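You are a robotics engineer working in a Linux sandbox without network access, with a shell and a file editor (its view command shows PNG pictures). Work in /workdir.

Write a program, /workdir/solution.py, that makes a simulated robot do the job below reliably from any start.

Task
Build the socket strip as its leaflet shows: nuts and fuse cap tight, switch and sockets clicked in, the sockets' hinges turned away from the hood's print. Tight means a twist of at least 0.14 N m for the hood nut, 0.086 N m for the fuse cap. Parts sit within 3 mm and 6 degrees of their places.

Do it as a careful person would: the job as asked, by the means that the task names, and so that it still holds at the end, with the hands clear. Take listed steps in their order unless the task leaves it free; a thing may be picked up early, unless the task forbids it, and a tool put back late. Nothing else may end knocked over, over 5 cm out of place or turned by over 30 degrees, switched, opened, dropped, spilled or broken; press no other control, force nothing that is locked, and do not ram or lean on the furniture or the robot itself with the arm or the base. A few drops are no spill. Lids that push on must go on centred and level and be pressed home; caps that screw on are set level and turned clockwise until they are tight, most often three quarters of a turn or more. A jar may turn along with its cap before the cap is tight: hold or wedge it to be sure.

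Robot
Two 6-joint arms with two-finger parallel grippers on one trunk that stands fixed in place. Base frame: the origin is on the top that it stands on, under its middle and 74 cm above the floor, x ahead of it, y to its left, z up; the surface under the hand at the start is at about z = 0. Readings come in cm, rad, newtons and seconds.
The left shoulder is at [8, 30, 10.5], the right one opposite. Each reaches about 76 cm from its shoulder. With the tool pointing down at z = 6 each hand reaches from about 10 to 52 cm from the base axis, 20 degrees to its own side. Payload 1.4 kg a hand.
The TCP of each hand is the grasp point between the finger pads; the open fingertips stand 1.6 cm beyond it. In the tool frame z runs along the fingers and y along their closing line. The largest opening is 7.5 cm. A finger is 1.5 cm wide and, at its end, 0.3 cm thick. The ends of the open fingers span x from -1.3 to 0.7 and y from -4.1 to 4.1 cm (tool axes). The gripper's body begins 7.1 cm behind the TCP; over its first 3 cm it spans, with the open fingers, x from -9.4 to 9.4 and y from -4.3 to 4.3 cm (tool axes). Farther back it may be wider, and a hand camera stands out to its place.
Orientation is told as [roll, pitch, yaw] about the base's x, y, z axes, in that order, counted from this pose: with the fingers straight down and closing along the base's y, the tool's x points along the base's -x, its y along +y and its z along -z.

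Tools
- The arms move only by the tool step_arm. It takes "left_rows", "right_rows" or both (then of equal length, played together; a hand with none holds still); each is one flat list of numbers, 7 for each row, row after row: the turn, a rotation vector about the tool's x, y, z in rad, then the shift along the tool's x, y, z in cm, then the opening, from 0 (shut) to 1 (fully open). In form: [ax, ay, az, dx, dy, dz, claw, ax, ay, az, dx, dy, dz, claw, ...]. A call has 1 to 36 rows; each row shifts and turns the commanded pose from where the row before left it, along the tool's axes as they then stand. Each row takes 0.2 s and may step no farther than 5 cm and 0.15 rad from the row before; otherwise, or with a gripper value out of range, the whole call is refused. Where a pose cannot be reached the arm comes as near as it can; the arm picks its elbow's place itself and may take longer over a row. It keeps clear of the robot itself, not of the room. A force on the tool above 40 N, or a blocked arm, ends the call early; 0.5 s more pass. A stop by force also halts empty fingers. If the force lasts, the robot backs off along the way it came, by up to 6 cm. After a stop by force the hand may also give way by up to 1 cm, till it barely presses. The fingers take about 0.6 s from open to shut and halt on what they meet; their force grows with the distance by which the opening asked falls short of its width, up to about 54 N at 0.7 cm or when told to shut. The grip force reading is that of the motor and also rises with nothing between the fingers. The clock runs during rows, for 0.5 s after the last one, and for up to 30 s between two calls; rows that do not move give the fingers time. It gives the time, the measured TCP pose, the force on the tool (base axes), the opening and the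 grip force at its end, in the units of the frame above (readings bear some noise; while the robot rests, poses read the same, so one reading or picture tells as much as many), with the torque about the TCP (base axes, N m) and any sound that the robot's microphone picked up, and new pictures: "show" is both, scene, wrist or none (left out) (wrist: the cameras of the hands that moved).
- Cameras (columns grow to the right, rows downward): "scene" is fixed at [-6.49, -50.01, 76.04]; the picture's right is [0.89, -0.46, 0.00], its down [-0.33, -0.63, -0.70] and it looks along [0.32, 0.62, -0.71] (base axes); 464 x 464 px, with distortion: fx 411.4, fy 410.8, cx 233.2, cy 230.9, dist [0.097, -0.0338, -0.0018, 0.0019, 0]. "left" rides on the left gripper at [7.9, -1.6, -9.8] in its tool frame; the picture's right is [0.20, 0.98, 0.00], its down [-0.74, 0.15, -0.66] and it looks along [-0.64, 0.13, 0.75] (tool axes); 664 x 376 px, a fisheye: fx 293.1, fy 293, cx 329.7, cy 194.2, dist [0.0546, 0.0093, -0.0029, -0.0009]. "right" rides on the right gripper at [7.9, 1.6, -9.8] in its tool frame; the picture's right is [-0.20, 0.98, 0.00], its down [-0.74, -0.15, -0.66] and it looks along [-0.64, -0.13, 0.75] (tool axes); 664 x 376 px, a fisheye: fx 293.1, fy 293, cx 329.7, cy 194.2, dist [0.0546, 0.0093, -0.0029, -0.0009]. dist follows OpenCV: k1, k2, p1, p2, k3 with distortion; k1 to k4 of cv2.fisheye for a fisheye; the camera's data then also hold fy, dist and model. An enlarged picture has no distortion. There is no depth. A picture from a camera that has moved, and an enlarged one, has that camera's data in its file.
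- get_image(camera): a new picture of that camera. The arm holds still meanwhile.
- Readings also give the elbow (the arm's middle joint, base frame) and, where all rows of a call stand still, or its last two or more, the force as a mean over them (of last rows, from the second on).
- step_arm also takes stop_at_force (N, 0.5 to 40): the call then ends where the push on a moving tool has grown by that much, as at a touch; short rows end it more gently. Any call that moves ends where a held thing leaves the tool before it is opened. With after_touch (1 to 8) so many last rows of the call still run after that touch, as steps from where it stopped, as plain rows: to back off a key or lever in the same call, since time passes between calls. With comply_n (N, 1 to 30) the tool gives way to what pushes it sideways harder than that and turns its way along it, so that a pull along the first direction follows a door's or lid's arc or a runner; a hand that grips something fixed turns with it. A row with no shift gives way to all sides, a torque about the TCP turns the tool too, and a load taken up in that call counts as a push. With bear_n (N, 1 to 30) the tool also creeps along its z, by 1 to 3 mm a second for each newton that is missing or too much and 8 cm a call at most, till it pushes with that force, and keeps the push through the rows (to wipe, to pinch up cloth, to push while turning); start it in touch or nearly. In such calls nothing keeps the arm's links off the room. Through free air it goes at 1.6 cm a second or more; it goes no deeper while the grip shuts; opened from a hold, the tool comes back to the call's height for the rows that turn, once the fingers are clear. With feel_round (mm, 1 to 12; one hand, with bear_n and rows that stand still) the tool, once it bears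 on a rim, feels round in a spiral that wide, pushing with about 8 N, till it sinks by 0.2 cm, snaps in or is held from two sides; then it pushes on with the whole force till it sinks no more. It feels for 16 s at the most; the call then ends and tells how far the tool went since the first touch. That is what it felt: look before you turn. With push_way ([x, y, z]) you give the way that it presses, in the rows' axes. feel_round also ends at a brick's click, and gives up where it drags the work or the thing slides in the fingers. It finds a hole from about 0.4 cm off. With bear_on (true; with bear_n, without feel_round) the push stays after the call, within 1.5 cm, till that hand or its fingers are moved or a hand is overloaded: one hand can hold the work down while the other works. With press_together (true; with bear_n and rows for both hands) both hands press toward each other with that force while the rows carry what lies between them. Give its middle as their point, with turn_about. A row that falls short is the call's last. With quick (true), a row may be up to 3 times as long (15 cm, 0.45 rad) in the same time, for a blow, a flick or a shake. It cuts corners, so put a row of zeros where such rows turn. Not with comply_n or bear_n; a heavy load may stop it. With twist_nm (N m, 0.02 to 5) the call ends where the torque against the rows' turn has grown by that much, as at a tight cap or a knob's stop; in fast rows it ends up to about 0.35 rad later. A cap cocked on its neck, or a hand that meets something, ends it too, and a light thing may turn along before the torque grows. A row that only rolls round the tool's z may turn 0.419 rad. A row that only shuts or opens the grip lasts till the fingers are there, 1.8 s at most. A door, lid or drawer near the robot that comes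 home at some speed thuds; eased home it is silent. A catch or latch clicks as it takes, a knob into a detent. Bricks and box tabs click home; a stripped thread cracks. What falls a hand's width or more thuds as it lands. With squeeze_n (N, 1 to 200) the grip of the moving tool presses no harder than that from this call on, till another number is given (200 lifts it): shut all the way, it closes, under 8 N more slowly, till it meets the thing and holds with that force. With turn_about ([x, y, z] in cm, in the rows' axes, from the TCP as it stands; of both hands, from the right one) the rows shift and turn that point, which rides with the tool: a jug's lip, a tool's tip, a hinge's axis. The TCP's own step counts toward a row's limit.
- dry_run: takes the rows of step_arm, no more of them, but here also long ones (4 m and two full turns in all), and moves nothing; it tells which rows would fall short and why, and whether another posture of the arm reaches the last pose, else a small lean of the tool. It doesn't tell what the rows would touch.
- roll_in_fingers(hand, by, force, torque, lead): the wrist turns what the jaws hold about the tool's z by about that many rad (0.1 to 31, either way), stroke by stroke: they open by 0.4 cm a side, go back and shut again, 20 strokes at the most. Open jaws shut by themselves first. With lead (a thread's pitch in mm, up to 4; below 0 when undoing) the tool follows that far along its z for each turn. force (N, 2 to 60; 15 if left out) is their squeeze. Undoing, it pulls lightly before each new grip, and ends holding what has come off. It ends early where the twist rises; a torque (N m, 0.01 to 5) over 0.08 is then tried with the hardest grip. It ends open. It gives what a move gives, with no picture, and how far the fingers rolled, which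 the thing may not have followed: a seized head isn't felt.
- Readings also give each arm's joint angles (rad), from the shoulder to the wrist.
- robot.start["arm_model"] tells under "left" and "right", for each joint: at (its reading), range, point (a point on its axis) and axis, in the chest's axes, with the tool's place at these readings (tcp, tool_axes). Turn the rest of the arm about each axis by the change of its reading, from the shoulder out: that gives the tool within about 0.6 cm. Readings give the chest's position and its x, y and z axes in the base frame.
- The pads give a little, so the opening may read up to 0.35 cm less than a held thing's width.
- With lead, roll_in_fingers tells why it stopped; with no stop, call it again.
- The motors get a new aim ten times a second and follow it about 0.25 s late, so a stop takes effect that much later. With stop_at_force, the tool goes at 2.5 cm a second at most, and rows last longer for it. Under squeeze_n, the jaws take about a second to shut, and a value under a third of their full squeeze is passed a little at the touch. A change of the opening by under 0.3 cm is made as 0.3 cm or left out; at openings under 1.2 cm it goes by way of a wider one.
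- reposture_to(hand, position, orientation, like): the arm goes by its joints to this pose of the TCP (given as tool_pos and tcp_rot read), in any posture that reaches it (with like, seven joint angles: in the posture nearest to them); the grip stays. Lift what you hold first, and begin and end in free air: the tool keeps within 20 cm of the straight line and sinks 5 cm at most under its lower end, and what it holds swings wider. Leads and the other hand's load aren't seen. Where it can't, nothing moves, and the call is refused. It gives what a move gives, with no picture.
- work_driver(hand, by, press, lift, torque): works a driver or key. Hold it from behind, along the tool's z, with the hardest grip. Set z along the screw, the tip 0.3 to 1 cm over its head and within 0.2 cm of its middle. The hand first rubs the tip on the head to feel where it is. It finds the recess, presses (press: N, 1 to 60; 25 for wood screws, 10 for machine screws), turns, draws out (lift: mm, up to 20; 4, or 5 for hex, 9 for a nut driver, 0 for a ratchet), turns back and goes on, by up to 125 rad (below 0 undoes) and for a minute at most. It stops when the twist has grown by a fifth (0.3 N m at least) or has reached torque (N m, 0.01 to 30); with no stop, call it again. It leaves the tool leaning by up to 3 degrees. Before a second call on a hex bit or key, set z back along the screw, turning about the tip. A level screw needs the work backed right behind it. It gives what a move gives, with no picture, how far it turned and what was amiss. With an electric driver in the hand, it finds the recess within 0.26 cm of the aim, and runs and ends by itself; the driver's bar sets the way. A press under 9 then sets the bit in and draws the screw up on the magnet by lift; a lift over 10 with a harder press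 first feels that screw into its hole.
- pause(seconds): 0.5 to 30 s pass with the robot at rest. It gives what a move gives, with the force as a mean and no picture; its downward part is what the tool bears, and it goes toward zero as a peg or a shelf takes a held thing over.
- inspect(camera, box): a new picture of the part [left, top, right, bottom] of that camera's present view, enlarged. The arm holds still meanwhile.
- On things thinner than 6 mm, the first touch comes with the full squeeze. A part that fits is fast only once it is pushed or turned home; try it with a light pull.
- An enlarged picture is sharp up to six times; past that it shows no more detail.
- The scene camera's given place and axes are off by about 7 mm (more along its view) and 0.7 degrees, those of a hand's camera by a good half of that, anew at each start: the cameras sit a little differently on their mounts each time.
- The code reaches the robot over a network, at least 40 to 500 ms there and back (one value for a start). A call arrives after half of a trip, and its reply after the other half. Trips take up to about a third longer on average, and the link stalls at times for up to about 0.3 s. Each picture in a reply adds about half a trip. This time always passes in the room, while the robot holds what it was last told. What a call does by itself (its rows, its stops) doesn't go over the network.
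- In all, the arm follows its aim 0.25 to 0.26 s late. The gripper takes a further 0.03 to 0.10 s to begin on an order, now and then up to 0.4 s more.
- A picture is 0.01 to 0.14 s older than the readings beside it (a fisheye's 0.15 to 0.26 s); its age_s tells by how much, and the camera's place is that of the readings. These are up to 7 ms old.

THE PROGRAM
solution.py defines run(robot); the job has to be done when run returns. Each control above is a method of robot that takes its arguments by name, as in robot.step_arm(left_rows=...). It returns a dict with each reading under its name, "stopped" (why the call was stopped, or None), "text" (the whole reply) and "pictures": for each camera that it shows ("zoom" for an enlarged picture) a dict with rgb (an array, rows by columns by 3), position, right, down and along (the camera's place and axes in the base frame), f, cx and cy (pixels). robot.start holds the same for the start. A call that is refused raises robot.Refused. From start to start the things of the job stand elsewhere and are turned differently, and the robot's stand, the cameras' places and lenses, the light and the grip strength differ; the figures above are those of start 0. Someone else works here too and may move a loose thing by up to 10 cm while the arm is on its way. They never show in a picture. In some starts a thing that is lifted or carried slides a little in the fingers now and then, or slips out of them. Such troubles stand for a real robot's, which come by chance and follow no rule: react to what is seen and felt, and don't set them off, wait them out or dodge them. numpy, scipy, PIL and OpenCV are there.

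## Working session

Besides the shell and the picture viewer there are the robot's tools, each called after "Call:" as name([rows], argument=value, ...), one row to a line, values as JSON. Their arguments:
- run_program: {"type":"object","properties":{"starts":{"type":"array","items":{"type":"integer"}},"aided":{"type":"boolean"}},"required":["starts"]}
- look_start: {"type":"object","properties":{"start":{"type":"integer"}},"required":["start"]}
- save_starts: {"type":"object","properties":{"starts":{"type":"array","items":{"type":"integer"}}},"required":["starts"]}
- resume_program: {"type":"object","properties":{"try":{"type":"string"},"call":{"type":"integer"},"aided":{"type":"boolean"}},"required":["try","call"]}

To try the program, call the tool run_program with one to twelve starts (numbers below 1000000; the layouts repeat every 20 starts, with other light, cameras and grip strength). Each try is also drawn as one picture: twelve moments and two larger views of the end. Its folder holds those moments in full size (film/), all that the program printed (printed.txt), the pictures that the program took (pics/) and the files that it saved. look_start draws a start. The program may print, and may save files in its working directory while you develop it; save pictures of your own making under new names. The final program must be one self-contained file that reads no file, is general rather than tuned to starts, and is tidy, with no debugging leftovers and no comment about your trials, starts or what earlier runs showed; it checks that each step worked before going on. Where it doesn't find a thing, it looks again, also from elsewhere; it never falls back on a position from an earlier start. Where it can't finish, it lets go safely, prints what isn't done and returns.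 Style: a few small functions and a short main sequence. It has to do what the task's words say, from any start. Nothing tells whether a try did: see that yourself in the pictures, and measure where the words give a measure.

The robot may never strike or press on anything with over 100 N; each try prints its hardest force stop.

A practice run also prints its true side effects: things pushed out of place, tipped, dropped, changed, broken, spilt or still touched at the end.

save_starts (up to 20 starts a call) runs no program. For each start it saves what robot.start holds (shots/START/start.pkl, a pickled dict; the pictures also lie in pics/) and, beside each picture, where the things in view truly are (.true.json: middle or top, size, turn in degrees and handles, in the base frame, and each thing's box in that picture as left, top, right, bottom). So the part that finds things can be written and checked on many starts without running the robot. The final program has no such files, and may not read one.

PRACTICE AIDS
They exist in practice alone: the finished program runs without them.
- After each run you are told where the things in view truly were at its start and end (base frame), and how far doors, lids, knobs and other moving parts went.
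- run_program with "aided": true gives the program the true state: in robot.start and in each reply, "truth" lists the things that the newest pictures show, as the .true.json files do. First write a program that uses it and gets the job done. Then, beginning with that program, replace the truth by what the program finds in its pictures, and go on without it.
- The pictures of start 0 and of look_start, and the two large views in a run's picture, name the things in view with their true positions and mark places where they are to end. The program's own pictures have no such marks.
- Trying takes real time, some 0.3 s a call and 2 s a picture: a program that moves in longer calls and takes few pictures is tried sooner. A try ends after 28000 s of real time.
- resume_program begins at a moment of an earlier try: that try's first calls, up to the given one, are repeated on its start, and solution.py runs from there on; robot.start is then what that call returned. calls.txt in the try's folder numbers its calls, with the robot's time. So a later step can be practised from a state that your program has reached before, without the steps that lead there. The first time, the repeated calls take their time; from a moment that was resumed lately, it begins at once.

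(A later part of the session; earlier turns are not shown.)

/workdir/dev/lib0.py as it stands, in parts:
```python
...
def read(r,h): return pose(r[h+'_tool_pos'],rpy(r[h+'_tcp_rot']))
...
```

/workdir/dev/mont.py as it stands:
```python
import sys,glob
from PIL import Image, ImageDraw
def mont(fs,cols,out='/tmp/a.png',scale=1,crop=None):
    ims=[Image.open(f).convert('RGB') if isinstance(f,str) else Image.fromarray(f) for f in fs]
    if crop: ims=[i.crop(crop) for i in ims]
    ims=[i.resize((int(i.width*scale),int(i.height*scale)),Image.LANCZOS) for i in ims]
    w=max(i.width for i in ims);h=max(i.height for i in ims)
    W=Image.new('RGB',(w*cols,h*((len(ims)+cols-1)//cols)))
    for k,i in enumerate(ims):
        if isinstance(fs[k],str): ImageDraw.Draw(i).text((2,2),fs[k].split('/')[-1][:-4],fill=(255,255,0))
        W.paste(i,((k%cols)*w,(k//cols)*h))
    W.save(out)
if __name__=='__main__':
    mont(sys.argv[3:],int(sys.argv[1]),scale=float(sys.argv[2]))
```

```bash
cd /workdir && cat src/a_geometry.py src/b_solids.py src/d_vision.py
```

```text
import itertools
from collections import namedtuple

import cv2
import numpy as np
from scipy.spatial import ConvexHull
from scipy.spatial.transform import Rotation

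# ---------------------------------------------------------------- geometry

inv = np.linalg.inv
norm = np.linalg.norm


def pose(position=(0, 0, 0), turn=(0, 0, 0)):
    """A 4 x 4 pose from a position and a rotation vector or matrix."""
    out, turn = np.eye(4), np.asarray(turn, float)
    out[:3, :3] = turn if turn.ndim == 2 else cv2.Rodrigues(turn)[0]
    out[:3, 3] = position
    return out


def shift(x=0.0, y=0.0, z=0.0):
    return pose((x, y, z))


def spin(x=0.0, y=0.0, z=0.0):
    """A turn whose rotation vector is given in degrees."""
    return pose(turn=np.radians([x, y, z]))


def twist(frame):
    """Position and rotation vector of a pose, as six numbers."""
    return np.r_[frame[:3, 3], Rotation.from_matrix(frame[:3, :3]).as_rotvec()]


def apply(frame, points):
    return np.asarray(points, float) @ frame[:3, :3].T + frame[:3, 3]


def heading(frame):
    return np.degrees(np.arctan2(frame[1, 0], frame[0, 0]))


def wrap(degrees):
    return (degrees + 180) % 360 - 180
# ---------------------------------------------------------------- solid models

Solid = namedtuple("Solid", "points colour hole", defaults=[False])


def box(xs, ys, zs, colour):
    return Solid(np.array(list(itertools.product(xs, ys, zs)), float), colour)


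def lathe(profile, colour, at=(0, 0), sides=28):
    """The solid that (radius, height) pairs sweep round an upright axis."""
    angles = np.arange(sides) * 2 * np.pi / sides
    return Solid(np.array([(at[0] + r * np.cos(a), at[1] + r * np.sin(a), z)
                           for r, z in profile for a in angles]), colour)


def disc(radius, zs, colour, at=(0, 0), sides=28):
    return lathe([(radius, z) for z in zs], colour, at, sides)


def moved(frame, solid):
    return solid._replace(points=apply(frame, solid.points))


def hole(solid):
    return solid._replace(hole=True)


def both(value):
    return -value, value


class Shape:
    """Convex solids, some of them holes, with their edges and a ray caster."""

    def __init__(self, solids):
        self.solids = solids
        self.points = np.vstack([solid.points for solid in solids])
        planes, owner, edges, first = [], [], [], 0
        for index, solid in enumerate(solids):
            hull = ConvexHull(solid.points)
            faces = hull.equations
            same = (faces[:, :3] @ faces[:, :3].T > 1 - 1e-7).argmax(1)
            kept, face = np.unique(same, return_inverse=True)
            for i, neighbours in enumerate(hull.neighbors):
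                for corner, j in enumerate(neighbours):
                    if face[i] < face[j]:
                        ends = first + np.delete(hull.simplices[i], corner)
                        edges.append([*ends, len(planes) + face[i], len(planes) + face[j]])
            planes += list(faces[kept])
            owner += [index] * len(kept)
            first += len(solid.points)
        self.planes, self.owner, self.edges = np.array(planes), np.array(owner), np.array(edges)
        self.starts = np.searchsorted(self.owner, np.arange(len(solids)))
        self.holes = np.array([solid.hole for solid in solids])
        self.colours = np.array([solid.colour for solid in solids], float)

    def cast(self, frame, eye, rays):
        """Depth and shaded colour that each ray from the eye meets, the shape being at frame."""
        eye, rays = apply(inv(frame), eye), (rays @ frame[:3, :3]).astype(np.float32)
        rate = rays @ self.planes[:, :3].T.astype(np.float32)
        rate[rate == 0] = 1e-9
        depth = -(self.planes @ np.r_[eye, 1]).astype(np.float32) / rate
        enter = np.maximum.reduceat(np.where(rate < 0, depth, 0), self.starts, axis=1)
        leave = np.minimum.reduceat(np.where(rate > 0, depth, 1e6), self.starts, axis=1)
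        met, wall = enter.copy(), np.tile(np.arange(len(self.solids)), (len(rays), 1))
        for h in np.flatnonzero(self.holes):
            inside = (met > enter[:, [h]] - 1e-3) & (met < leave[:, [h]])
            met, wall = np.where(inside, leave[:, [h]], met), np.where(inside, h, wall)
        met[(met > leave - 1e-3) | self.holes] = 1e6
        rows, nearest = np.arange(len(rays)), met.argmin(1)
        met, wall = met[rows, nearest], wall[rows, nearest]
        face = np.where(self.owner == wall[:, None], np.abs(depth - met[:, None]), 1e9).argmin(1)
        upward = np.clip(self.planes[face, :3] @ frame[2, :3], 0, 1)
        return met, self.colours[wall] * (0.62 + 0.38 * upward[:, None])

    def drawn_edges(self, eye):
        """Point numbers of the edges that are creases or outlines for an eye in the shape's frame."""
        one, other = self.planes[self.edges[:, 2]], self.planes[self.edges[:, 3]]
        sees_one, sees_other = one @ np.r_[eye, 1] > 0, other @ np.r_[eye, 1] > 0
        crease = (one[:, :3] * other[:, :3]).sum(1) < 0.8
        return self.edges[(sees_one != sees_other) | (crease & sees_one), :2]
# ---------------------------------------------------------------- fitting shapes to pictures

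Body = namedtuple("Body", "shape frame blind", defaults=[False])
Outline = namedtuple("Outline", "points normals contrast ends along")
Fit = namedtuple("Fit", "frame quality count info")
VIVID = np.float32(2.5 * np.eye(3) - 0.5)  # hue counts for more than brightness, which shadows change


class Picture:
    """An enlarged picture with its pinhole camera."""

    def __init__(self, data, frame):
        self.frame, self.rgb = frame, data["rgb"]
        self.f, self.centre = data["f"], np.array([data["cx"], data["cy"]])
        self.size = np.array(self.rgb.shape[1::-1])
        self.levels = {}

    @property
    def eye(self):
        return self.frame[:3, 3]

    def pixels(self, points):
        seen = apply(inv(self.frame), points)
        return self.centre + self.f * seen[..., :2] / np.maximum(seen[..., 2:], 0.5)

    def rays(self, pixels):
        flat = (pixels - self.centre) / self.f
        return np.c_[flat, np.ones(len(flat))] @ self.frame[:3, :3].T

    def holds(self, pixels, margin=4):
        return ((pixels > margin) & (pixels < self.size - 1 - margin)).all(-1)

    def gradients(self, step=1):
        """Colour steps across and down the picture shrunk by step, in grey levels of a sharp edge."""
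        if step not in self.levels:
            smooth = cv2.GaussianBlur(self.rgb @ VIVID, (0, 0), 0.9 * step)[::step, ::step]
            gain = 0.42 * 130 / np.clip(np.median(self.rgb), 70, 190)
            self.levels[step] = [cv2.Sobel(smooth, -1, *way) * np.float32(gain) for way in ((1, 0), (0, 1))]
        return self.levels[step]


def outline(picture, body, others, spacing=5.0, limit=900):
    """Points on a body's visible edges, with the colour step that is expected across each."""
    shape, frame = body.shape, body.frame
    ends = shape.drawn_edges(apply(inv(frame), picture.eye))
    tips = picture.pixels(apply(frame, shape.points[ends]))
    length = np.minimum(norm(tips[:, 1] - tips[:, 0], axis=1), 2500)
    total = np.r_[0, np.cumsum(length)]
    marks = np.arange(spacing / 2, total[-1], spacing)
    edge = np.searchsorted(total, marks) - 1
    ends, along = ends[edge], (marks - total[edge]) / length[edge]
    run = shape.points[ends[:, 1]] - shape.points[ends[:, 0]]
    points = shape.points[ends[:, 0]] + along[:, None] * run
    pixels = picture.pixels(apply(frame, points))
    depth = apply(inv(picture.frame) @ frame, points)[:, 2]
    keep = np.flatnonzero(picture.holds(pixels) & (depth > 2))
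    if len(keep) > 2 * limit:
        keep = keep[np.linspace(0, len(keep) - 1, 2 * limit).astype(int)]
    ends, along, run, points, pixels, depth = (a[keep] for a in (ends, along, run, points, pixels, depth))
    normals = (picture.pixels(apply(frame, points + 1e-3 * run)) - pixels)[:, ::-1] * [1, -1]
    normals /= norm(normals, axis=1, keepdims=True) + 1e-12
    rays = picture.rays(np.vstack([pixels, pixels - 1.5 * normals, pixels + 1.5 * normals]))
    nearest, colour = np.full(len(rays), 1e5), np.tile(np.array(MAT, float), (len(rays), 1))
    for each in [body, *others]:
        met, shade = each.shape.cast(each.frame, picture.eye, rays)
        colour[met < nearest] = np.nan if each.blind else shade[met < nearest]
        nearest = np.minimum(nearest, met)
    _, before, after = colour.reshape(3, -1, 3)
    contrast = np.nan_to_num(after - before) @ VIVID
    seen = (nearest[:len(points)] > depth - 0.04) & (norm(contrast, axis=1) > 24)
    return Outline(*(a[seen] for a in (points, normals, contrast, ends, along)))


def importance(edges):
    return np.minimum(norm(edges.contrast, axis=1) / 150, 1)


def agreement(step, expected):
    """How well a measured colour step bears out an edge of the expected size, from 0 to 1."""
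    return np.tanh(np.maximum(step, 0) / (10 + 0.25 * expected)) ** 2


def edge_offsets(picture, frame, edges, reach):
    """Offsets and strengths of the matching colour steps across each outline point."""
    offsets = np.arange(-reach - 1, reach + 2, dtype=float)
    pixels = picture.pixels(apply(frame, edges.points))
    grid = (pixels[:, None] + offsets[:, None] * edges.normals[:, None]).astype(np.float32)
    across, down = (cv2.remap(g, grid, None, cv2.INTER_LINEAR) for g in picture.gradients(1))
    steps = across * edges.normals[:, None, :1] + down * edges.normals[:, None, 1:]
    size = norm(edges.contrast, axis=1, keepdims=True)
    profile = np.einsum("nsc,nc->ns", steps, edges.contrast / size)
    low, mid, high = profile[:, :-2], profile[:, 1:-1], profile[:, 2:]
    peak = (mid > low) & (mid >= high)
    fine = np.where(peak, 0.5 * (low - high) / np.minimum(low - 2 * mid + high, -1e-6), 0)
    return offsets[1:-1] + fine, peak * agreement(mid, size)


def edge_rates(picture, frame, edges):
    """Pixels that each outline point moves across its edge for a twist of the body in its own frame."""
    relative = inv(picture.frame) @ frame
    seen = apply(relative, edges.points)
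    inward = -(edges.normals * seen[:, :2]).sum(1) / seen[:, 2]
    pull = (np.c_[edges.normals, inward] * picture.f / seen[:, 2:]) @ relative[:3, :3]
    return np.c_[pull, np.cross(edges.points, pull)]


def nearest_edges(offsets, strength, moved_by, width):
    """For each outline point, the way to the edge that most likely is its own, and the trust in it."""
    gaps = offsets - moved_by[:, None]
    weight = strength * np.exp(-0.5 * (gaps / width) ** 2)
    total = weight.sum(1)
    return (weight * gaps).sum(1) / (total + 1e-9), total / (total + 0.25)


def refine(picture, body, others, prior, slack, reaches=(12, 6, 3)):
    """Fit a body to the picture's edges; slack is how far (cm, degrees) it may be from the prior."""
    frame = body.frame
    stiffness = np.diag(1 / np.r_[slack[:3], np.radians(slack[3:])] ** 2)
    for reach in reaches:
        edges = outline(picture, body._replace(frame=frame), others)
        if len(edges.points) < 8:
            return Fit(frame, 0.0, 0, stiffness)
        offsets, strength = edge_offsets(picture, frame, edges, reach)
        rates, step = edge_rates(picture, frame, edges), np.zeros(6)
        drift = twist(inv(prior) @ frame)
        for width in np.geomspace(0.6 * reach, max(0.2 * reach, 0.8), 6):
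            gaps, trust = nearest_edges(offsets, strength, rates @ step, width)
            weight = trust * importance(edges) / (8 * (0.3 + 0.2 * width) ** 2)
            info = rates.T @ (weight[:, None] * rates) + stiffness
            step += np.linalg.solve(info, rates.T @ (weight * gaps) - stiffness @ (drift + step))
        frame = frame @ pose(step[:3], step[3:])
    near = np.exp(-0.5 * ((offsets - (rates @ step)[:, None]) / 1.6) ** 2)
    return Fit(frame, np.average((strength * near).max(1), weights=importance(edges)), len(near), info)


def slide(picture, body, others, reach, step=3):
    """The frame that the best shift across the picture, by up to reach cm, gives a body, and its score."""
    edges = outline(picture, body, others, spacing=2.0 * step, limit=200)
    if len(edges.points) < 8:
        return 0.0, body.frame
    points = apply(body.frame, edges.points)
    depth = np.median(apply(inv(picture.frame), points)[:, 2])
    span = int(reach * picture.f / depth / step) + 1
    field = np.pad(np.dstack(picture.gradients(step)), ((span, span + 1), (span, span + 1), (0, 0)))
    size = norm(edges.contrast, axis=1)
    weight = importance(edges)
    probes = (edges.normals[:, :, None] * (edges.contrast / size[:, None])[:, None]).reshape(-1, 6)
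    score = np.zeros((2 * span + 1,) * 2, np.float32)
    corners = np.round(picture.pixels(points) / step).astype(int)
    for (u, v), probe, expected, w in zip(corners, probes.astype(np.float32), size, weight):
        score += w * agreement(field[v:v + 2 * span + 1, u:u + 2 * span + 1] @ probe, np.float32(expected))
    v, u = np.unravel_index(score.argmax(), score.shape)
    way = picture.frame[:3, :2] @ (np.array([u, v]) - span) * step * depth / picture.f
    return score.max() / weight.sum(), shift(*way) @ body.frame
```

```bash
cd /workdir && cat dev/models.py dev/env.py dev/lib0.py
```

```text
MAT=(122,138,120)
GREY,BLACK,WHITE,STEEL=(116,116,118),(42,42,42),(215,210,200),(290,290,285)
BROWN,GREEN,BLUE=(120,65,40),(40,135,55),(40,70,165)
BRASS,ORANGE,RED,YELLOW,NAVY,WOOD=(190,145,50),(230,100,35),(205,42,35),(220,172,30),(42,52,145),(180,130,80)
P={}
def model(**d):
    def deco(f): P[f.__name__]=(f,d); return f
    return deco
class NS:
    def __init__(s,d): s.__dict__.update(d)
@model(L=16.15,W=3.35,fl=.3,rim=.9,rt=.3,gap=1.4,gx0=-15.38,gx1=-14.62,gy0=1.0,gy1=1.55,gz=2.1,gt=.19,gty=.2,p0=-13.,p1=14.0,pr=.6,pz=3.78,sr=.25,sz=5.8,tx=-9.4,tr=.7,th=.36,tz=5.03,
       fx0=-7.32,fx1=-5.08,fy=2.12,fz=.8,ft=.17,s0=-3.81,s1=-2.4,s2=10.8,s3=12.21,sw=.35,st=.17,slz=.88,pitch=2.,c0=-1.,c1=9.4,cw=.3)
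def base(d):
    FL=(94,94,96)
    s=[box((.05-d.L,d.L-.1),both(d.W-.1),(0.05,d.fl),FL),box((d.L-d.rt,d.L),both(d.W),(0,d.rim),GREY)]
    for k in (-1,1):
        s+=[box(both(d.L),(k*(d.W-d.rt),k*d.W),(0,d.rim),GREY),box((-d.L,d.rt-d.L),(k*d.gap,k*d.W),(0,d.rim),GREY),
            box((d.gx0,d.gx1),(k*(d.gy1-d.gty),k*d.gy1),(d.fl,d.gz),GREY),box((d.gx0,d.gx0+d.gt),(k*d.gy0,k*d.gy1),(d.fl,d.gz),GREY),box((d.gx1-d.gt,d.gx1),(k*d.gy0,k*d.gy1),(d.fl,d.gz),GREY),
            box((d.fx0,d.fx1),(k*(d.fy-d.ft),k*d.fy),(d.fl,d.fz),GREY)]
    s+=[box((d.fx0,d.fx0+d.ft),both(d.fy),(d.fl,d.fz),GREY),box((d.fx1-d.ft,d.fx1),both(d.fy),(d.fl,d.fz),GREY)]
    for x in (d.p0,d.p1): s+=[disc(d.pr,(d.fl,d.pz),GREY,(x,0),20),lathe([(d.sr,d.pz),(d.sr,d.sz-.15),(d.sr-.13,d.sz)],STEEL,(x,0),14)]
    s+=[disc(d.tr,(d.fl,d.tz),BLACK,(d.tx,0)),disc(d.th,(d.tz-.01,d.tz+.002),(8,8,8),(d.tx,0),20)]
    for y,c in zip((-d.pitch,0,d.pitch),(BROWN,GREEN,BLUE)):
        s.append(box((d.c0,d.c1),(y-d.cw,y+d.cw),(d.fl-.01,d.fl+.003),c))
        for a,b,e in ((d.s0,d.s1,d.s0+d.st),(d.s3,d.s2,d.s3-d.st)):
            s+=[box((a,e),(y-d.sw-d.st,y+d.sw+d.st),(d.fl,d.slz),GREY)]+[box((a,b),(y+k*d.sw,y+k*(d.sw+d.st)),(d.fl,d.slz),GREY) for k in (-1,1)]
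    return s
@model(L=15.8,W=3.,H=3.8,t=.2,p0=-13.,p1=14.0,pr=.315,tx=-9.4,tr=.75,sx=-6.2,sl=1.04,sw=1.435,h0=-1.4,hp=5.6,hr=1.84,gw=.99,gz=2.2)
def hood(d):
    z=(d.H-d.t,d.H); IN=(190,185,178)
    s=[box(both(d.L),both(d.W),(0,d.H),WHITE),box((.3-d.L,d.L-.3),both(d.W-.3),(.1,d.H-d.t+.002),(60,62,58))]
    s=[s[1],s[0]]
    s+=[hole(disc(r,z,IN,(x,0),n)) for x,r,n in [(d.p0,d.pr,16),(d.p1,d.pr,16),(d.tx,d.tr,24)]+[(d.h0+i*d.hp,d.hr,40) for i in range(3)]]
    s+=[hole(box((d.sx-d.sl,d.sx+d.sl),both(d.sw),z,IN)),hole(box((-d.L,.3-d.L),both(d.gw),(0,d.gz),IN))]
    return s

@model(L=7.8,W=.295,H=1.1,cl=.38,cw=.18,ch=1.38,cp=5.6,rl=7.4,rw=.05,rh=1.25)
def bar(d):
    return [box(both(d.L),both(d.W),(0,d.H),BROWN),box(both(d.rl),both(d.rw),(d.H,d.rh),BRASS)]+[box((x-d.cl,x+d.cl),both(d.cw),(d.H,d.ch),BRASS) for x in (-d.cp,0,d.cp)]
@model(L=.893,W=1.895,H=1.47,sx=.4,sy=1.21,sr=.257,sz=1.49)
def block(d):
    return [box(both(d.L),both(d.W),(0,d.H),ORANGE)]+[lathe([(d.sr,d.H),(d.sr*.7,d.sz)],(205,205,205),(x,y),12) for x in both(d.sx) for y in (-d.sy,0,d.sy)]
@model(t=.13,W=1.29,H=2.4,cz=1.2,nr=.89,h0=.85,h1=1.75,hr=1.385,dr=1.134,d1=2.37,dr1=1.02,d2=2.75,dr2=.63)
def gland(d):
    F=shift(z=d.cz)@spin(y=-90)
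    return [box(both(d.t),both(d.W),(0,d.H),BLACK),moved(F,disc(d.nr,(d.t,d.h0),BLACK)),moved(F@spin(z=30),disc(d.hr,(d.h0,d.h1),BLACK,sides=6)),moved(F,lathe([(d.dr,d.h1),(d.dr1,d.d1),(d.dr2,d.d2)],BLACK))]
@model(r=1.07,z0=.17,z1=1.0,rt=.99,H=1.15,h=.28)
def nut(d):
    return [lathe([(d.rt,0),(d.r,d.z0),(d.r,d.z1),(d.rt,d.H)],BLACK),disc(d.h,(d.H-.01,d.H+.002),(10,10,10),sides=16)]
@model(r=.97,z0=.1,z1=1.5,rt=.9,H=1.6)
def cap(d):
    return [lathe([(d.rt,0),(d.r,d.z0),(d.r,d.z1),(d.rt,d.H)],YELLOW)]
@model(r=.3,z=2.55,H=3.2,g=.29)
def fuse(d):
    return [disc(d.g,(.65,d.z),(235,222,205),sides=16),disc(d.r,(d.z,d.H),(190,186,180),sides=16),disc(d.r,(0,.65),(190,186,180),sides=16)]
@model(W=1.78,H=1.38,r=.31,z=2.97,top=3.6)
def stand(d):
    return [box(both(d.W),both(d.W),(0,d.H),WOOD),disc(d.r,(d.H,d.z),(235,222,205),sides=16),disc(d.r,(d.z,d.top),(190,186,180),sides=16)]
@model(bx=.975,by=1.39,bz=1.78,fx=1.25,fy=1.65,fz=2.0,rx=.895,ry=1.2,z0=2.43,z1=2.42,z2=2.66)
def switch(d):
    half=lambda y,z: Solid(np.array([(x,yy,zz) for x in both(d.rx) for yy,zz in ((0,d.fz),(y,d.fz),(0,d.z1),(y,z))]),RED)
    return [box(both(d.bx),both(d.by),(0,d.bz),BLACK),box(both(d.fx),both(d.fy),(d.bz,d.fz),BLACK),half(-d.ry,d.z0),half(d.ry,d.z2)]
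@model(W=2.5,cr=.49,f0=2.2,f1=2.52,br=1.79,b0=.9,lr=2.175,l1=3.47,lr2=1.85,l2=3.6,hx=.79,hy0=2.03,hy1=2.63,hz0=3.14,hz1=3.5,ex0=.89,ex1=1.11,ey0=2.,ey1=2.62,ez=3.44,tx=.81,ty=2.68,tz0=3.15,tz1=3.3,ox=1.9,orr=.2)
def socket(d):
    c=d.W-d.cr; A=np.radians([0,30,60,90])
    pts=[(sx*(c+d.cr*np.cos(a)),sy*(c+d.cr*np.sin(a)),z) for sx in (-1,1) for sy in (-1,1) for a in A for z in (d.f0,d.f1)]
    s=[Solid(np.array(pts),NAVY),disc(d.br,(d.b0,d.f0),BLACK),lathe([(d.lr,d.f1),(d.lr,d.l1),(d.lr2,d.l2)],NAVY,sides=36),
       box(both(d.hx),(d.hy0,d.hy1),(d.hz0,d.hz1),NAVY),box(both(d.tx),(-d.ty,-1.9),(d.tz0,d.tz1),NAVY)]
    s+=[box((k*d.ex0,k*d.ex1),(d.ey0,d.ey1),(d.f1,d.ez),NAVY) for k in (-1,1)]
    s+=[hole(disc(d.orr,(d.f0,d.f1),NAVY,(x,y),10)) for x in both(d.ox) for y in both(d.ox)]
    return s
import glob,pickle,json,sys,os,time
sys.path.insert(0,'/workdir/dev')
for f in ('a_geometry','b_solids'): exec(open(f'/workdir/src/{f}.py').read())
exec(open('/workdir/dev/models.py').read())
exec(open('/workdir/src/d_vision.py').read())
from mont import mont
np.set_printoptions(precision=3,suppress=True,linewidth=200)
def camframe(p): return pose(p['position'],Rotation.from_matrix(np.array([p['right'],p['down'],p['along']]).T).as_matrix())
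def build(n,d=None): return Shape(P[n][0](NS(d or P[n][1])))
def draw(pic,body,others=(),im=None,k=1.5,gain=1.):
    if im is None: im=cv2.convertScaleAbs(cv2.resize(pic.rgb,None,fx=k,fy=k,interpolation=cv2.INTER_CUBIC),alpha=gain)
    e=outline(pic,body,others,spacing=4,limit=3000)
    if len(e.points)<2: return im
    o,s=edge_offsets(pic,body.frame,e,3); ok=(s*np.exp(-.5*(o/1.6)**2)).max(1)
    for p,g in zip((pic.pixels(apply(body.frame,e.points))+.5)*k-.5,ok):
        cv2.circle(im,tuple(np.round(p*16).astype(int)),12,(0,255,255) if g>.3 else (255,0,255),-1,cv2.LINE_AA,4)
    return im
def bundle(name,d,views,fixed=(),iters=(6,4,3,3),sig=.1,slack=(3,3,3,10,10,10)):
    """views: list of [pic, frame, others]"""
    keys=[k for k in d if k not in fixed]; d=dict(d); d0=dict(d)
    for reach in iters:
        sh=build(name,d); dP=[]
        for k in keys:
            e=dict(d);e[k]+=1e-3; dP.append((np.vstack([s.points for s in P[name][0](NS(e))])-sh.points)/1e-3)
        dP=np.array(dP); H=np.eye(len(keys))/sig**2; g=np.array([d0[k]-d[k] for k in keys])/sig**2; Q=[]
        for v in views:
            pic=v[0]; f=refine(pic,Body(sh,v[1]),v[2],v[1],np.array(slack,float),(max(reach,3),3)); v[1]=f.frame; Q.append(f.quality)
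            e=outline(pic,Body(sh,v[1]),v[2],3,3000); o,s=edge_offsets(pic,v[1],e,reach); r,w=nearest_edges(o,s,np.zeros(len(o)),reach*.45)
            J=edge_rates(pic,v[1],e); A=np.einsum('knc,nc->nk',dP[:,e.ends[:,0]]*(1-e.along)[None,:,None]+dP[:,e.ends[:,1]]*e.along[None,:,None],J[:,:3])
            S=np.linalg.inv(J.T@(w[:,None]*J)+np.diag(1/np.r_[slack[:3],np.radians(slack[3:])]**2)); B=A.T@(w[:,None]*J)
            H+=A.T@(w[:,None]*A)-B@S@B.T; g+=A.T@(w*r)-B@S@J.T@(w*r)
        for k,x in zip(keys,np.linalg.solve(H,g)): d[k]+=x
        print('reach',reach,'Q',np.round(np.mean(Q),3))
    print(np.round(Q,2)); sd=np.sqrt(np.diag(np.linalg.inv(H)))
    print(','.join(f'{k}={d[k]:.3f}' for k in d)); print('weak:',[k for k,s in zip(keys,sd) if s>.01])
    return d
import numpy as np, pickle, time
from scipy.spatial.transform import Rotation as Rot
R0=np.diag([-1.,1,-1])
def pose(p,R):
    T=np.eye(4);T[:3,:3]=R;T[:3,3]=p;return T
def rpy(r): return Rot.from_euler('xyz',r).as_matrix()@R0
def read(r,h): return pose(r[h+'_tool_pos'],rpy(r[h+'_tcp_rot']))
def rv(R): return Rot.from_matrix(R).as_rotvec()
def rm(v): return Rot.from_rotvec(v).as_matrix()
def rows_between(A,B,g,step=3.,turn=.14):
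    w=rv(A[:3,:3].T@B[:3,:3]); d=B[:3,3]-A[:3,3]
    n=max(1,int(np.ceil(max(np.linalg.norm(d)/step,np.linalg.norm(w)/turn))))
    out=[];R=A[:3,:3]
    for i in range(n):
        out.append(list(w/n)+list(R.T@d/n)+[g]); R=R@rm(w/n)
    return out
class Arm:
    def __init__(s,robot,h):
        s.robot=robot;s.h=h;s.r=robot.start;s.cmd=read(s.r,h);s.g=1.
    def rows(s,rows,**k):
        for i in range(0,len(rows),36):
            s.r=s.robot.step_arm(**{s.h+'_rows':[float(x) for r in rows[i:i+36] for x in r]},**k)
        for r in rows: s.cmd=s.cmd@pose(r[3:6],rm(r[:3]))
        return s.r
    def go(s,T,step=3.,**k): return s.rows(rows_between(s.cmd,T,s.g,step),**k)
    @property
    def T(s): return read(s.r,s.h)
    def show(s,tag=''):
        T=s.T;print(tag,'t',s.r['t'],'pos',T[:3,3],'err mm',np.round((T[:3,3]-s.cmd[:3,3])*10,1),'rot mrad',np.round(rv(T[:3,:3]@s.cmd[:3,:3].T)*1000),'F',s.r[s.h+'_ft_force'],'q',s.r[s.h+'_joint angles'],s.r['stopped'] or '')
import cv2
def cam_R(p): return np.array([p['right'],p['down'],p['along']]).T
def project(p,P):
    X=(np.asarray(P,float).reshape(-1,3)-p['position'])@cam_R(p)
    K=np.array([[p['f'],0,p['cx']],[0,p.get('fy',p['f']),p['cy']],[0,0,1.]])
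    if p.get('model')=='fisheye': return cv2.fisheye.projectPoints(X[None],np.zeros(3),np.zeros(3),K,np.array(p['dist'],float))[0][0]
    return cv2.projectPoints(X,np.zeros(3),np.zeros(3),K,np.array(p.get('dist',np.zeros(5)),float))[0][:,0]
def skew(v): return np.array([[0,-v[2],v[1]],[v[2],0,-v[0]],[-v[1],v[0],0.]])
def rod(w):
    a=np.linalg.norm(w)
    if a<1e-12: return np.eye(3)
    K=skew(np.asarray(w)/a); return np.eye(3)+np.sin(a)*K+(1-np.cos(a))*K@K
J6=[0,1,3,4,5,6]
class Kin:
    def __init__(s,start,h):
        m=start['arm_model'][h]; c=np.array(start['chest position'])
        s.at=np.array(m['at'])[J6]; s.rng=np.array(m['range'])[J6]; s.pt=np.array(m['point'])[J6]+c
        s.ax=np.array(m['axis'])[J6]; s.ax/=np.linalg.norm(s.ax,axis=1)[:,None]
        s.home=pose(np.array(m['tcp'])+c,Rot.from_matrix(np.array(m['tool_axes']).T).as_matrix())
    def fk(s,q,jac=False):
        R=np.eye(3);t=np.zeros(3);A=[];P=[]
        for a,p,d in zip(s.ax,s.pt,np.asarray(q)-s.at):
            A.append(R@a);P.append(R@p+t)
            Q=rod(a*d); t=t+R@(p-Q@p); R=R@Q
        T=pose(t,R)@s.home
        if not jac: return T
        A=np.array(A);return T,np.vstack([np.cross(A,T[:3,3]-np.array(P)).T,A.T])
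    def ik(s,T,q=None):
        q=s.at.copy() if q is None else np.array(q,float)
        for i in range(40):
            F,J=s.fk(q,True); e=np.r_[T[:3,3]-F[:3,3],20*rv(T[:3,:3]@F[:3,:3].T)]
            if np.abs(e).max()<1e-4: break
            J[3:]*=20; d=np.linalg.solve(J.T@J+.05*np.eye(6),J.T@e)
            q=np.clip(q+d*min(1,.5/np.abs(d).max()),s.rng[:,0],s.rng[:,1])
        return q,np.linalg.norm(e)
def rows_through(A,poses,g):
    out=[]
    for B in poses: out+=rows_between(A,B,g,4.5); A=B
    return out
class Arm2(Arm):
    def __init__(s,robot,h,start=None):
        super().__init__(robot,h); s.K=Kin(robot.start,h); s.q=s.K.ik(s.cmd)[0]; s.sh=s.K.pt[0]
        p=robot.start['pictures'][h]; s.C=np.linalg.inv(s.cmd)@pose(p['position'],Rot.from_matrix(cam_R(p)).as_matrix()); s.p0=p
    def solve(s,T):
        d=T[:3,3]-s.sh; az=np.arctan2(d[1],d[0]); yaw=np.arctan2(-T[1,0],-T[0,0]); rel=(yaw-az+np.pi)%(2*np.pi)-np.pi
        sg=s.K.ax[0,2]; q,e=s.K.ik(T,[az*sg,.4,1.5,1.2,1.57,np.clip(-rel*sg,-2,2)])
        return q if e<.01 else None
    def travel(s,T):
        q=s.solve(T)
        if q is None: return False
        q0=s.K.ik(s.cmd,s.q)[0]; n=max(1,int(np.abs(q-q0).max()/.1)); P=[]
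        for i in range(1,n+1):
            F=s.K.fk(q0+(q-q0)*i/n); F[2,3]=max(F[2,3],min(s.cmd[2,3],T[2,3])); P.append(F)
        rows=rows_through(s.cmd,P[:-1]+[T],s.g)
        k=max(1,len(P)//8); chk=[]; A=s.cmd
        for B in P[k-1:-1:k]+[T]:
            D=np.linalg.inv(A)@B; chk+=list(rv(D[:3,:3]))+list(D[:3,3])+[s.g]; A=B
        d=s.robot.dry_run(**{s.h+'_rows':[float(x) for x in chk]})
        if 'short' in d['text'] and 'would fall short' in d['text']: print('dry:',d['text']); return False
        s.rows(rows+[[0]*6+[s.g]]); s.q=q
        if 'out of reach' in s.r['text']: print('OUT',s.r['text'][:200]); s.cmd=s.T
        return True
    def zoom(s,P,w):
        C=s.T@s.C; p=dict(s.p0,position=C[:3,3],right=C[:3,0],down=C[:3,1],along=C[:3,2])
        u,v=project(p,P)[0]; u=int(np.clip(u,w/2,664-w/2)); v=int(np.clip(v,w/4,376-w/4))
        return s.robot.inspect(camera=s.h,box=[u-w//2,v-w//4,u+w//2,v+w//4])['pictures']['zoom']
```

```bash
cd /workdir && cat dev/armfit.py dev/mont.py dev/rect.py solution.py; cat shots/0/pics/000_scene.true.json | head -c 5000; ls runs/008_start1 runs/008_start1/pics | head -30
```

```text
from scipy.optimize import least_squares
import lib0
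def armfit(start,h,obs,terms,show=True,prior=True):
    """obs: (q, Tread, camread, object index, object pose in cam frame, extra)"""
    K=lib0.Kin(start,h); nobj=max(o[3] for o in obs)+1
    def feats(q):
        T,J=K.fk(q,True)
        return T,J
    def parts(x): return x[:6],x[6:12],x[12:18],x[18:24],x[24:30],x[30:].reshape(-1,3)
    def grav(q):
        # torque of point masses on each joint
        R=np.eye(3);t=np.zeros(3);A=[];Pp=[]
        for a,p,d in zip(K.ax,K.pt,q-K.at):
            A.append(R@a);Pp.append(R@p+t); Q=lib0.rod(a*d); t=t+R@(p-Q@p); R=R@Q
        T=K.fk(q); pts=[(1,(Pp[1]+Pp[2])/2,1.2),(2,(Pp[2]+Pp[3])/2,1.),(3,Pp[4],.45),(4,Pp[5],.4),(5,apply(T,[-3.5,0,-10]),.7)]
        return np.array([sum(np.cross(c-Pp[j],[0,0,-m*.098])@A[j] for i,c,m in pts if i>=j) for j in range(6)])
    G=[grav(o[0]) for o in obs]
    def res(x):
        dq,dc,fl,sc,bl,ob=parts(x); r=[]
        for o,g in zip(obs,G):
            q,Tr,Cr,k,M=o[:5]; q=K.ik(Tr,q)[0] if 0 else q
            d=dq+('flex' in terms)*fl*g+('scale' in terms)*sc*(q-K.at)+('back' in terms)*bl*o[5]
            T=K.fk(q+d)@inv(K.fk(q))@Tr; C=T@inv(Tr)@Cr@pose(dc[:3],dc[3:])
            W=C@M; B=shift(ob[k,0],ob[k,1])@pose(turn=[0,0,ob[k,2]])
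            e=twist(inv(T)@B@inv(W)@T); r.append(np.r_[e[:3]*10,e[3:]*200])
        res.r=np.array(r)
        return np.r_[res.r.ravel(),dq/.1,dc[:3]/.5,dc[3:]/.01,fl/.1,sc/.1,bl/.1]
    x0=np.zeros(30+3*nobj)
    for o in obs: W=o[2]@o[4]; x0[30+3*o[3]:33+3*o[3]]=[W[0,3],W[1,3],np.radians(heading(W))]
    x=least_squares(res,x0,loss='soft_l1').x; res(x)
    print(h,terms,'rms mm',res.r[:,:3].std(0),'deg',np.degrees(res.r[:,3:].std(0)/200))
    if show:
        for n,v in zip(('dq','cam','flex','scale','back','obj'),parts(x)): print('  ',n,np.round(v,4).tolist())
    return res.r
import sys,glob
from PIL import Image, ImageDraw
def mont(fs,cols,out='/tmp/a.png',scale=1,crop=None):
    ims=[Image.open(f).convert('RGB') if isinstance(f,str) else Image.fromarray(f) for f in fs]
    if crop: ims=[i.crop(crop) for i in ims]
    ims=[i.resize((int(i.width*scale),int(i.height*scale)),Image.LANCZOS) for i in ims]
    w=max(i.width for i in ims);h=max(i.height for i in ims)
    W=Image.new('RGB',(w*cols,h*((len(ims)+cols-1)//cols)))
    for k,i in enumerate(ims):
        if isinstance(fs[k],str): ImageDraw.Draw(i).text((2,2),fs[k].split('/')[-1][:-4],fill=(255,255,0))
        W.paste(i,((k%cols)*w,(k//cols)*h))
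    W.save(out)
if __name__=='__main__':
    mont(sys.argv[3:],int(sys.argv[1]),scale=float(sys.argv[2]))
import sys,json; sys.path.insert(0,'/workdir/dev')
from lib0 import *
from PIL import Image
def loadpic(f):
    p=json.load(open(f[:-4]+'.json')); p={k:(np.array(v) if isinstance(v,list) else v) for k,v in p.items()}
    p['rgb']=np.array(Image.open(f).convert('RGB')); return p
def rect(p,T,x0,x1,y0,y1,z,s=100,grid=True,gain=1.3):
    X,Y=np.meshgrid(np.arange(x0,x1,1/s),np.arange(y1,y0,-1/s))
    P=np.stack([X,Y,np.full_like(X,z)],-1).reshape(-1,3)@T[:3,:3].T+T[:3,3]
    uv=project(p,P).reshape(*X.shape,2).astype(np.float32)
    im=cv2.convertScaleAbs(cv2.remap(p['rgb'],uv[...,0],uv[...,1],cv2.INTER_CUBIC),alpha=gain)
    if grid:
        ov=im.copy()
        for x in range(int(np.ceil(x0)),int(x1)+1):
            cv2.line(ov,(int(round((x-x0)*s)),0),(int(round((x-x0)*s)),9999),(255,255,0),1);cv2.putText(im,str(x),(int((x-x0)*s)+2,12),0,.45,(255,255,0))
        for y in range(int(np.ceil(y0)),int(y1)+1):
            cv2.line(ov,(0,int(round((y1-y)*s))),(9999,int(round((y1-y)*s))),(255,255,0),1);cv2.putText(im,str(y),(2,int((y1-y)*s)-2),0,.45,(255,255,0))
        im=cv2.addWeighted(im,.75,ov,.25,0)
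    return im
import sys; sys.path.insert(0,'/workdir/dev')
from lib0 import *
def run(robot):
    a=Arm2(robot,'left'); log=[]; rng=np.random.default_rng(0); K=a.K
    def qnow(): return K.ik(a.T,np.array(a.r['left_joint angles'])[J6])[0]
    def play(Q,tag,target):
        q0=qnow(); c0=K.ik(a.cmd,q0)[0]
        a.rows(rows_through(a.cmd,[K.fk(q) for q in Q],1.))
        log.append(dict(tag=tag,q0=q0,c0=c0,Q=np.array(Q),q=qnow(),r=a.r,target=target))
    a.travel(pose([33,12,9],rpy([0,0,-1.4]))); qc=qnow()
    D=np.array([.006,.015,.013,.011,.007,.005])
    for i in range(20):
        q=qnow(); t=q+rng.normal(0,.005,6)+.2*(qc-q); play([t+D*np.sign(t-q)]*2,'step',t)
    for i in range(16):
        q=qnow(); t=qc+rng.normal(0,.005,6); s=rng.choice([-1,1],6)
        play([t-s*(D+.015)]*2+[t+s*(D-.015*k/5) for k in (4,3,2,1,0)],'approach',t)
    for i in range(16):
        t=qc+rng.normal(0,.005,6)
        play([t+D*(-1)**k*A for k,A in enumerate(np.linspace(2,.6,14))]+[t],'dither1',t)
    for i in range(12):
        t=qc+rng.normal(0,.005,6)
        play([t+D*(-1)**k*A for k,A in enumerate(np.linspace(1.8,.6,12)) for _ in (0,1)]+[t],'dither2',t)
    pickle.dump(dict(log=log,start=dict(robot.start)),open('log.pkl','wb'))
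{"time_s": 0.0, "things": [{"name": "strip base", "centre": [31.3, 8.7, 2.9], "size": [32.3, 6.7, 5.8], "yaw": -88.0, "tilt": 0, "foot_top_z": [0.0, 5.8], "box": [228, 203, 317, 302]}, {"name": "brown bus bar", "centre": [21.2, 31.3, 0.7], "size": [15.6, 0.6, 1.4], "yaw": 8.0, "tilt": 0, "foot_top_z": [0.0, 1.4], "box": [173, 195, 223, 220]}, {"name": "green bus bar", "centre": [26.9, 41.9, 0.7], "size": [15.6, 0.6, 1.4], "yaw": 155.0, "tilt": 0, "foot_top_z": [0.0, 1.4], "box": [176, 177, 228, 182]}, {"name": "blue bus bar", "centre": [12.4, -0.3, 0.7], "size": [15.6, 0.6, 1.4], "yaw": -77.0, "tilt": 0, "foot_top_z": [0.0, 1.4], "box": [196, 280, 241, 329]}, {"name": "terminal block", "centre": [38.3, 40.4, 0.8], "size": [1.8, 3.8, 1.5], "yaw": 26.0, "tilt": 0, "foot_top_z": [0.0, 1.5], "box": [232, 166, 245, 177]}, {"name": "strip gland", "centre": [19.3, -2.5, 1.2], "size": [2.8, 2.9, 2.4], "yaw": -101.0, "tilt": 0, "foot_top_z": [0.0, 2.4], "box": [243, 288, 258, 304]}, {"name": "strip hood", "centre": [40.9, 8.1, 1.9], "size": [31.6, 6.0, 3.8], "yaw": -93.0, "tilt": 0, "foot_top_z": [0.0, 3.8], "box": [267, 189, 340, 277]}, {"name": "cartridge fuse", "centre": [34.1, 32.5, 2.0], "size": [0.6, 0.6, 3.2], "yaw": -70.0, "tilt": 0, "foot_top_z": [0.4, 3.6]}, {"name": "hood nut", "centre": [15.8, -17.5, 0.6], "size": [2.2, 2.1, 1.2], "yaw": 98.0, "tilt": 0, "foot_top_z": [0.0, 1.2], "box": [265, 355, 276, 368]}, {"name": "hood nut", "centre": [18.2, 16.7, 0.6], "size": [2.2, 2.1, 1.2], "yaw": -29.0, "tilt": 0, "foot_top_z": [0.0, 1.2], "box": [206, 240, 215, 248]}, {"name": "snap-in socket", "centre": [21.5, -16.2, 1.8], "size": [5.0, 5.2, 3.7], "yaw": 88.0, "tilt": 0, "foot_top_z": [0.0, 3.7], "box": [276, 326, 300, 355]}, {"name": "snap-in socket", "centre": [31.3, -14.9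, 1.8], "size": [5.0, 5.2, 3.7], "yaw": 122.0, "tilt": 0, "foot_top_z": [0.0, 3.7]}, {"name": "snap-in socket", "centre": [39.4, -18.5, 1.8], "size": [5.0, 5.2, 3.7], "yaw": -104.0, "tilt": 0, "foot_top_z": [0.0, 3.7]}, {"name": "rocker switch", "centre": [40.7, 29.2, 1.4], "size": [2.5, 3.3, 2.7], "yaw": -117.0, "tilt": 0, "foot_top_z": [0.0, 2.7], "box": [258, 184, 270, 195]}, {"name": "fuse cap", "centre": [19.3, -8.6, 0.8], "size": [2.0, 1.9, 1.6], "yaw": -79.0, "tilt": 0, "foot_top_z": [0.0, 1.6], "box": [259, 314, 269, 325]}, {"name": "rail nut", "centre": [40.3, -30.5, 0.9], "size": [2.2, 2.1, 1.7], "yaw": -90.0, "tilt": 0, "foot_top_z": [0.0, 1.7], "box": [409, 360, 422, 372]}]}runs/008_start1:
calls.txt
film
film.png
log.pkl
pics
printed.txt
solution.py

runs/008_start1/pics:
000_left.json
000_left.png
000_right.json
000_right.png
000_scene.json
000_scene.png
004_zoom.json
004_zoom.png
008_zoom.json
008_zoom.png
012_zoom.json
012_zoom.png
016_zoom.json
016_zoom.png
019_zoom.json
019_zoom.png
023_zoom.json
023_zoom.png
029_zoom.json
029_zoom.png
```

View /workdir/start0/pics/000_scene.png

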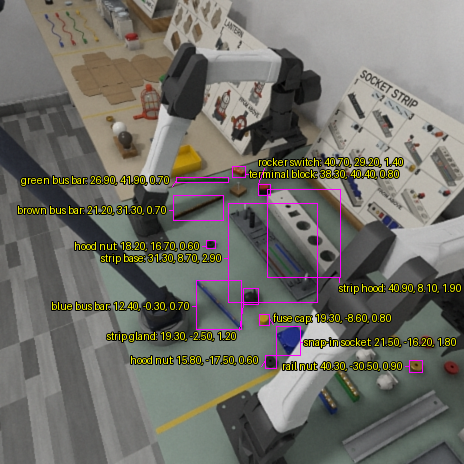

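View /workdir/start0/pics/000_left.png

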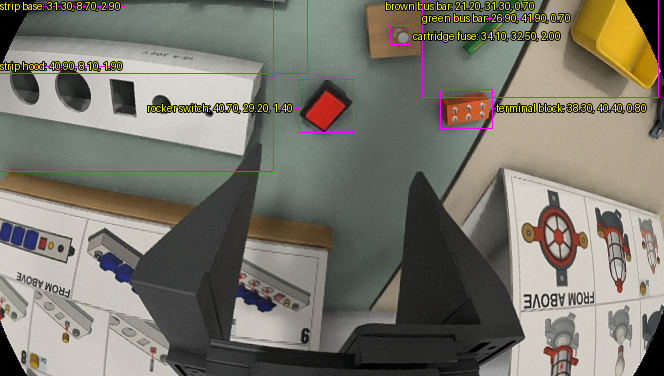

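```bash
cd /workdir && cat runs/008_start1/solution.py; python3 - <<'E'
import pickle
L=pickle.load(open('runs/008_start1/log.pkl','rb'))
print(type(L), L.keys() if isinstance(L,dict) else len(L))
lg=L['log'] if isinstance(L,dict) else L
for i,e in enumerate(lg):
    print(i, {k:(v if isinstance(v,(str,float,int)) else type(v).__name__) for k,v in e.items()} if isinstance(e,dict) else [type(x).__name__ for x in e])
E
```

```text
import sys; sys.path.insert(0,'/workdir/dev')
from lib0 import *
def run(robot):
    a=Arm2(robot,'left'); b=Arm2(robot,'right'); log=[]
    tr={}
    for t in robot.start['truth']: tr.setdefault(t['name'],[]).append(t)
    sc=robot.start['pictures']['scene']
    def view(a,name,P,yaw,z,w,back=3,tilt=0):
        yaw=np.radians(yaw); R=rpy([0,-np.radians(tilt),yaw])
        T=pose([P[0]+back*np.cos(yaw),P[1]+back*np.sin(yaw),z],R)
        if not a.travel(T): print('no',name,P,yaw); return
        p=a.zoom(P,w); log.append(dict(name=name,h=a.h,r=a.r,p=p,cmd=a.cmd.copy()))
    print(robot.dry_run(left_rows=[0,0,0,1,0,0,1])['text'])
    for yaw in (-90,0,70): view(a,'bar',tr['brown bus bar'][0]['centre'],yaw,7,280,back=-1)
    for yaw in (-50,0,50): view(a,'fuse',tr['cartridge fuse'][0]['centre'],yaw,9,111,back=-6,tilt=10)
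    a.travel(pose([36,28,12],R0))
    view(a,'leaf',[65,3,12],-35,17,111,back=-24,tilt=40)
    view(a,'leaf',[60,15,7],-15,15,150,back=-20,tilt=30)
    for yaw,tilt in ((-100,0),(-30,0),(-30,50),(-120+15,0)):
        if a.travel(pose([26,16,14],rpy([0,-np.radians(tilt),np.radians(yaw)]))):
            u,v=project(sc,(a.T@[0,0,-2.5,1])[:3])[0]
            p=robot.inspect(camera='scene',box=[int(u)-39,int(v)-39,int(u)+39,int(v)+39])['pictures']['zoom']
            log.append(dict(name='finger',h='left',r=a.r,p=p,cmd=a.cmd.copy()))
    a.travel(pose([26,16,12],rpy([0,0,-.6])))
    for g in (1,.6,.3,0):
        a.g=g;a.rows([[0]*6+[g]]*2); log.append(dict(name='own',h='left',r=a.r,p=robot.inspect(camera='left',box=[200,110,464,242])['pictures']['zoom'],cmd=a.cmd.copy()))
    a.g=1;a.travel(pose([26,40,12],R0))
    for yaw in (-20,40,100): view(b,'switch',tr['rocker switch'][0]['centre'],yaw,7,130,back=-2)
    view(b,'switch',tr['rocker switch'][0]['centre'],20,7,111,back=-8,tilt=30)
    for yaw in (0,50): view(b,'cap',tr['fuse cap'][0]['centre'],yaw,8,111,back=-6,tilt=15)
    for yaw in (0,40,80): view(b,'socket',tr['snap-in socket'][0]['centre'],yaw,6,111,back=-12,tilt=35)
    pickle.dump(dict(log=log,start=dict(robot.start)),open('log.pkl','wb'))
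<class 'dict'> dict_keys(['log', 'start'])
0 {'name': 'bar', 'h': 'left', 'r': 'dict', 'p': 'dict', 'cmd': 'ndarray'}
1 {'name': 'bar', 'h': 'left', 'r': 'dict', 'p': 'dict', 'cmd': 'ndarray'}
2 {'name': 'bar', 'h': 'left', 'r': 'dict', 'p': 'dict', 'cmd': 'ndarray'}
3 {'name': 'fuse', 'h': 'left', 'r': 'dict', 'p': 'dict', 'cmd': 'ndarray'}
4 {'name': 'fuse', 'h': 'left', 'r': 'dict', 'p': 'dict', 'cmd': 'ndarray'}
5 {'name': 'fuse', 'h': 'left', 'r': 'dict', 'p': 'dict', 'cmd': 'ndarray'}
6 {'name': 'leaf', 'h': 'left', 'r': 'dict', 'p': 'dict', 'cmd': 'ndarray'}
7 {'name': 'leaf', 'h': 'left', 'r': 'dict', 'p': 'dict', 'cmd': 'ndarray'}
8 {'name': 'finger', 'h': 'left', 'r': 'dict', 'p': 'dict', 'cmd': 'ndarray'}
9 {'name': 'finger', 'h': 'left', 'r': 'dict', 'p': 'dict', 'cmd': 'ndarray'}
10 {'name': 'finger', 'h': 'left', 'r': 'dict', 'p': 'dict', 'cmd': 'ndarray'}
11 {'name': 'finger', 'h': 'left', 'r': 'dict', 'p': 'dict', 'cmd': 'ndarray'}
12 {'name': 'own', 'h': 'left', 'r': 'dict', 'p': 'dict', 'cmd': 'ndarray'}
13 {'name': 'own', 'h': 'left', 'r': 'dict', 'p': 'dict', 'cmd': 'ndarray'}
14 {'name': 'own', 'h': 'left', 'r': 'dict', 'p': 'dict', 'cmd': 'ndarray'}
15 {'name': 'own', 'h': 'left', 'r': 'dict', 'p': 'dict', 'cmd': 'ndarray'}
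16 {'name': 'switch', 'h': 'right', 'r': 'dict', 'p': 'dict', 'cmd': 'ndarray'}
17 {'name': 'switch', 'h': 'right', 'r': 'dict', 'p': 'dict', 'cmd': 'ndarray'}
18 {'name': 'switch', 'h': 'right', 'r': 'dict', 'p': 'dict', 'cmd': 'ndarray'}
19 {'name': 'switch', 'h': 'right', 'r': 'dict', 'p': 'dict', 'cmd': 'ndarray'}
20 {'name': 'cap', 'h': 'right', 'r': 'dict', 'p': 'dict', 'cmd': 'ndarray'}
21 {'name': 'cap', 'h': 'right', 'r': 'dict', 'p': 'dict', 'cmd': 'ndarray'}
22 {'name': 'socket', 'h': 'right', 'r': 'dict', 'p': 'dict', 'cmd': 'ndarray'}
23 {'name': 'socket', 'h': 'right', 'r': 'dict', 'p': 'dict', 'cmd': 'ndarray'}
24 {'name': 'socket', 'h': 'right', 'r': 'dict', 'p': 'dict', 'cmd': 'ndarray'}
```

```bash
cd /workdir && cat > /tmp/t1.py <<'E'
exec(open('/workdir/dev/env.py').read())
L=pickle.load(open('runs/008_start1/log.pkl','rb'))['log']
mont([cv2.convertScaleAbs(L[i]['p']['rgb'],alpha=2.0) for i in (12,13,14,15)],2,scale=.9)
mont([cv2.convertScaleAbs(L[i]['p']['rgb'],alpha=2.0) for i in (8,9,10,11)],2,out='/tmp/b.png',scale=1.2)
for i in (12,13,14,15): print(L[i]['r']['left_gripper_width'],L[i]['p']['f'],L[i]['p']['cx'],L[i]['p']['cy'])
print(L[12]['r']['text'])
E
python3 /tmp/t1.py
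```

```text
7.5 678.3 325.3 378.7
4.5 678.3 325.3 378.7
2.3 678.3 325.3 378.7
0.0 678.3 325.3 378.7
t: 59.0
left_tool_pos: [25.59, 16.12, 11.97]
left_tcp_rot: [0.0, 0.01, -0.614]
left_ft_force: [-2.5, 1.2, -2.4]
left_mean force: [-2.67, 1.0, -0.94]
left_ft_torque: [0.05, 0.02, -0.04]
left_gripper_width: 7.5
left_grip_force: 0.1
left_joint angles: [0.616, 0.056, 0.0, 1.791, 1.306, 1.571, 0.002]
left_elbow: [8.81, 27.97, 36.92]
right_tool_pos: [39.63, -29.5, 12.4]
right_tcp_rot: [0.009, 0.017, 0.0]
right_ft_force: [1.0, -0.5, -0.4]
right_mean force: [0.36, -0.04, 0.36]
right_ft_torque: [0.0, 0.0, 0.0]
right_gripper_width: 7.5
right_grip_force: 0.1
right_joint angles: [0.009, 0.443, 0.0, 1.288, 1.428, 1.562, 0.009]
right_elbow: [19.31, -29.89, 34.28]
left joints allow a turn about the tool's z of: [2.094, -2.094]
chest position: [0.01, 0.0, 10.51]
chest axes: [[1.0, 0.0, 0.0], [0.0, 1.0, 0.0], [0.0, 0.0, 1.0]]
```

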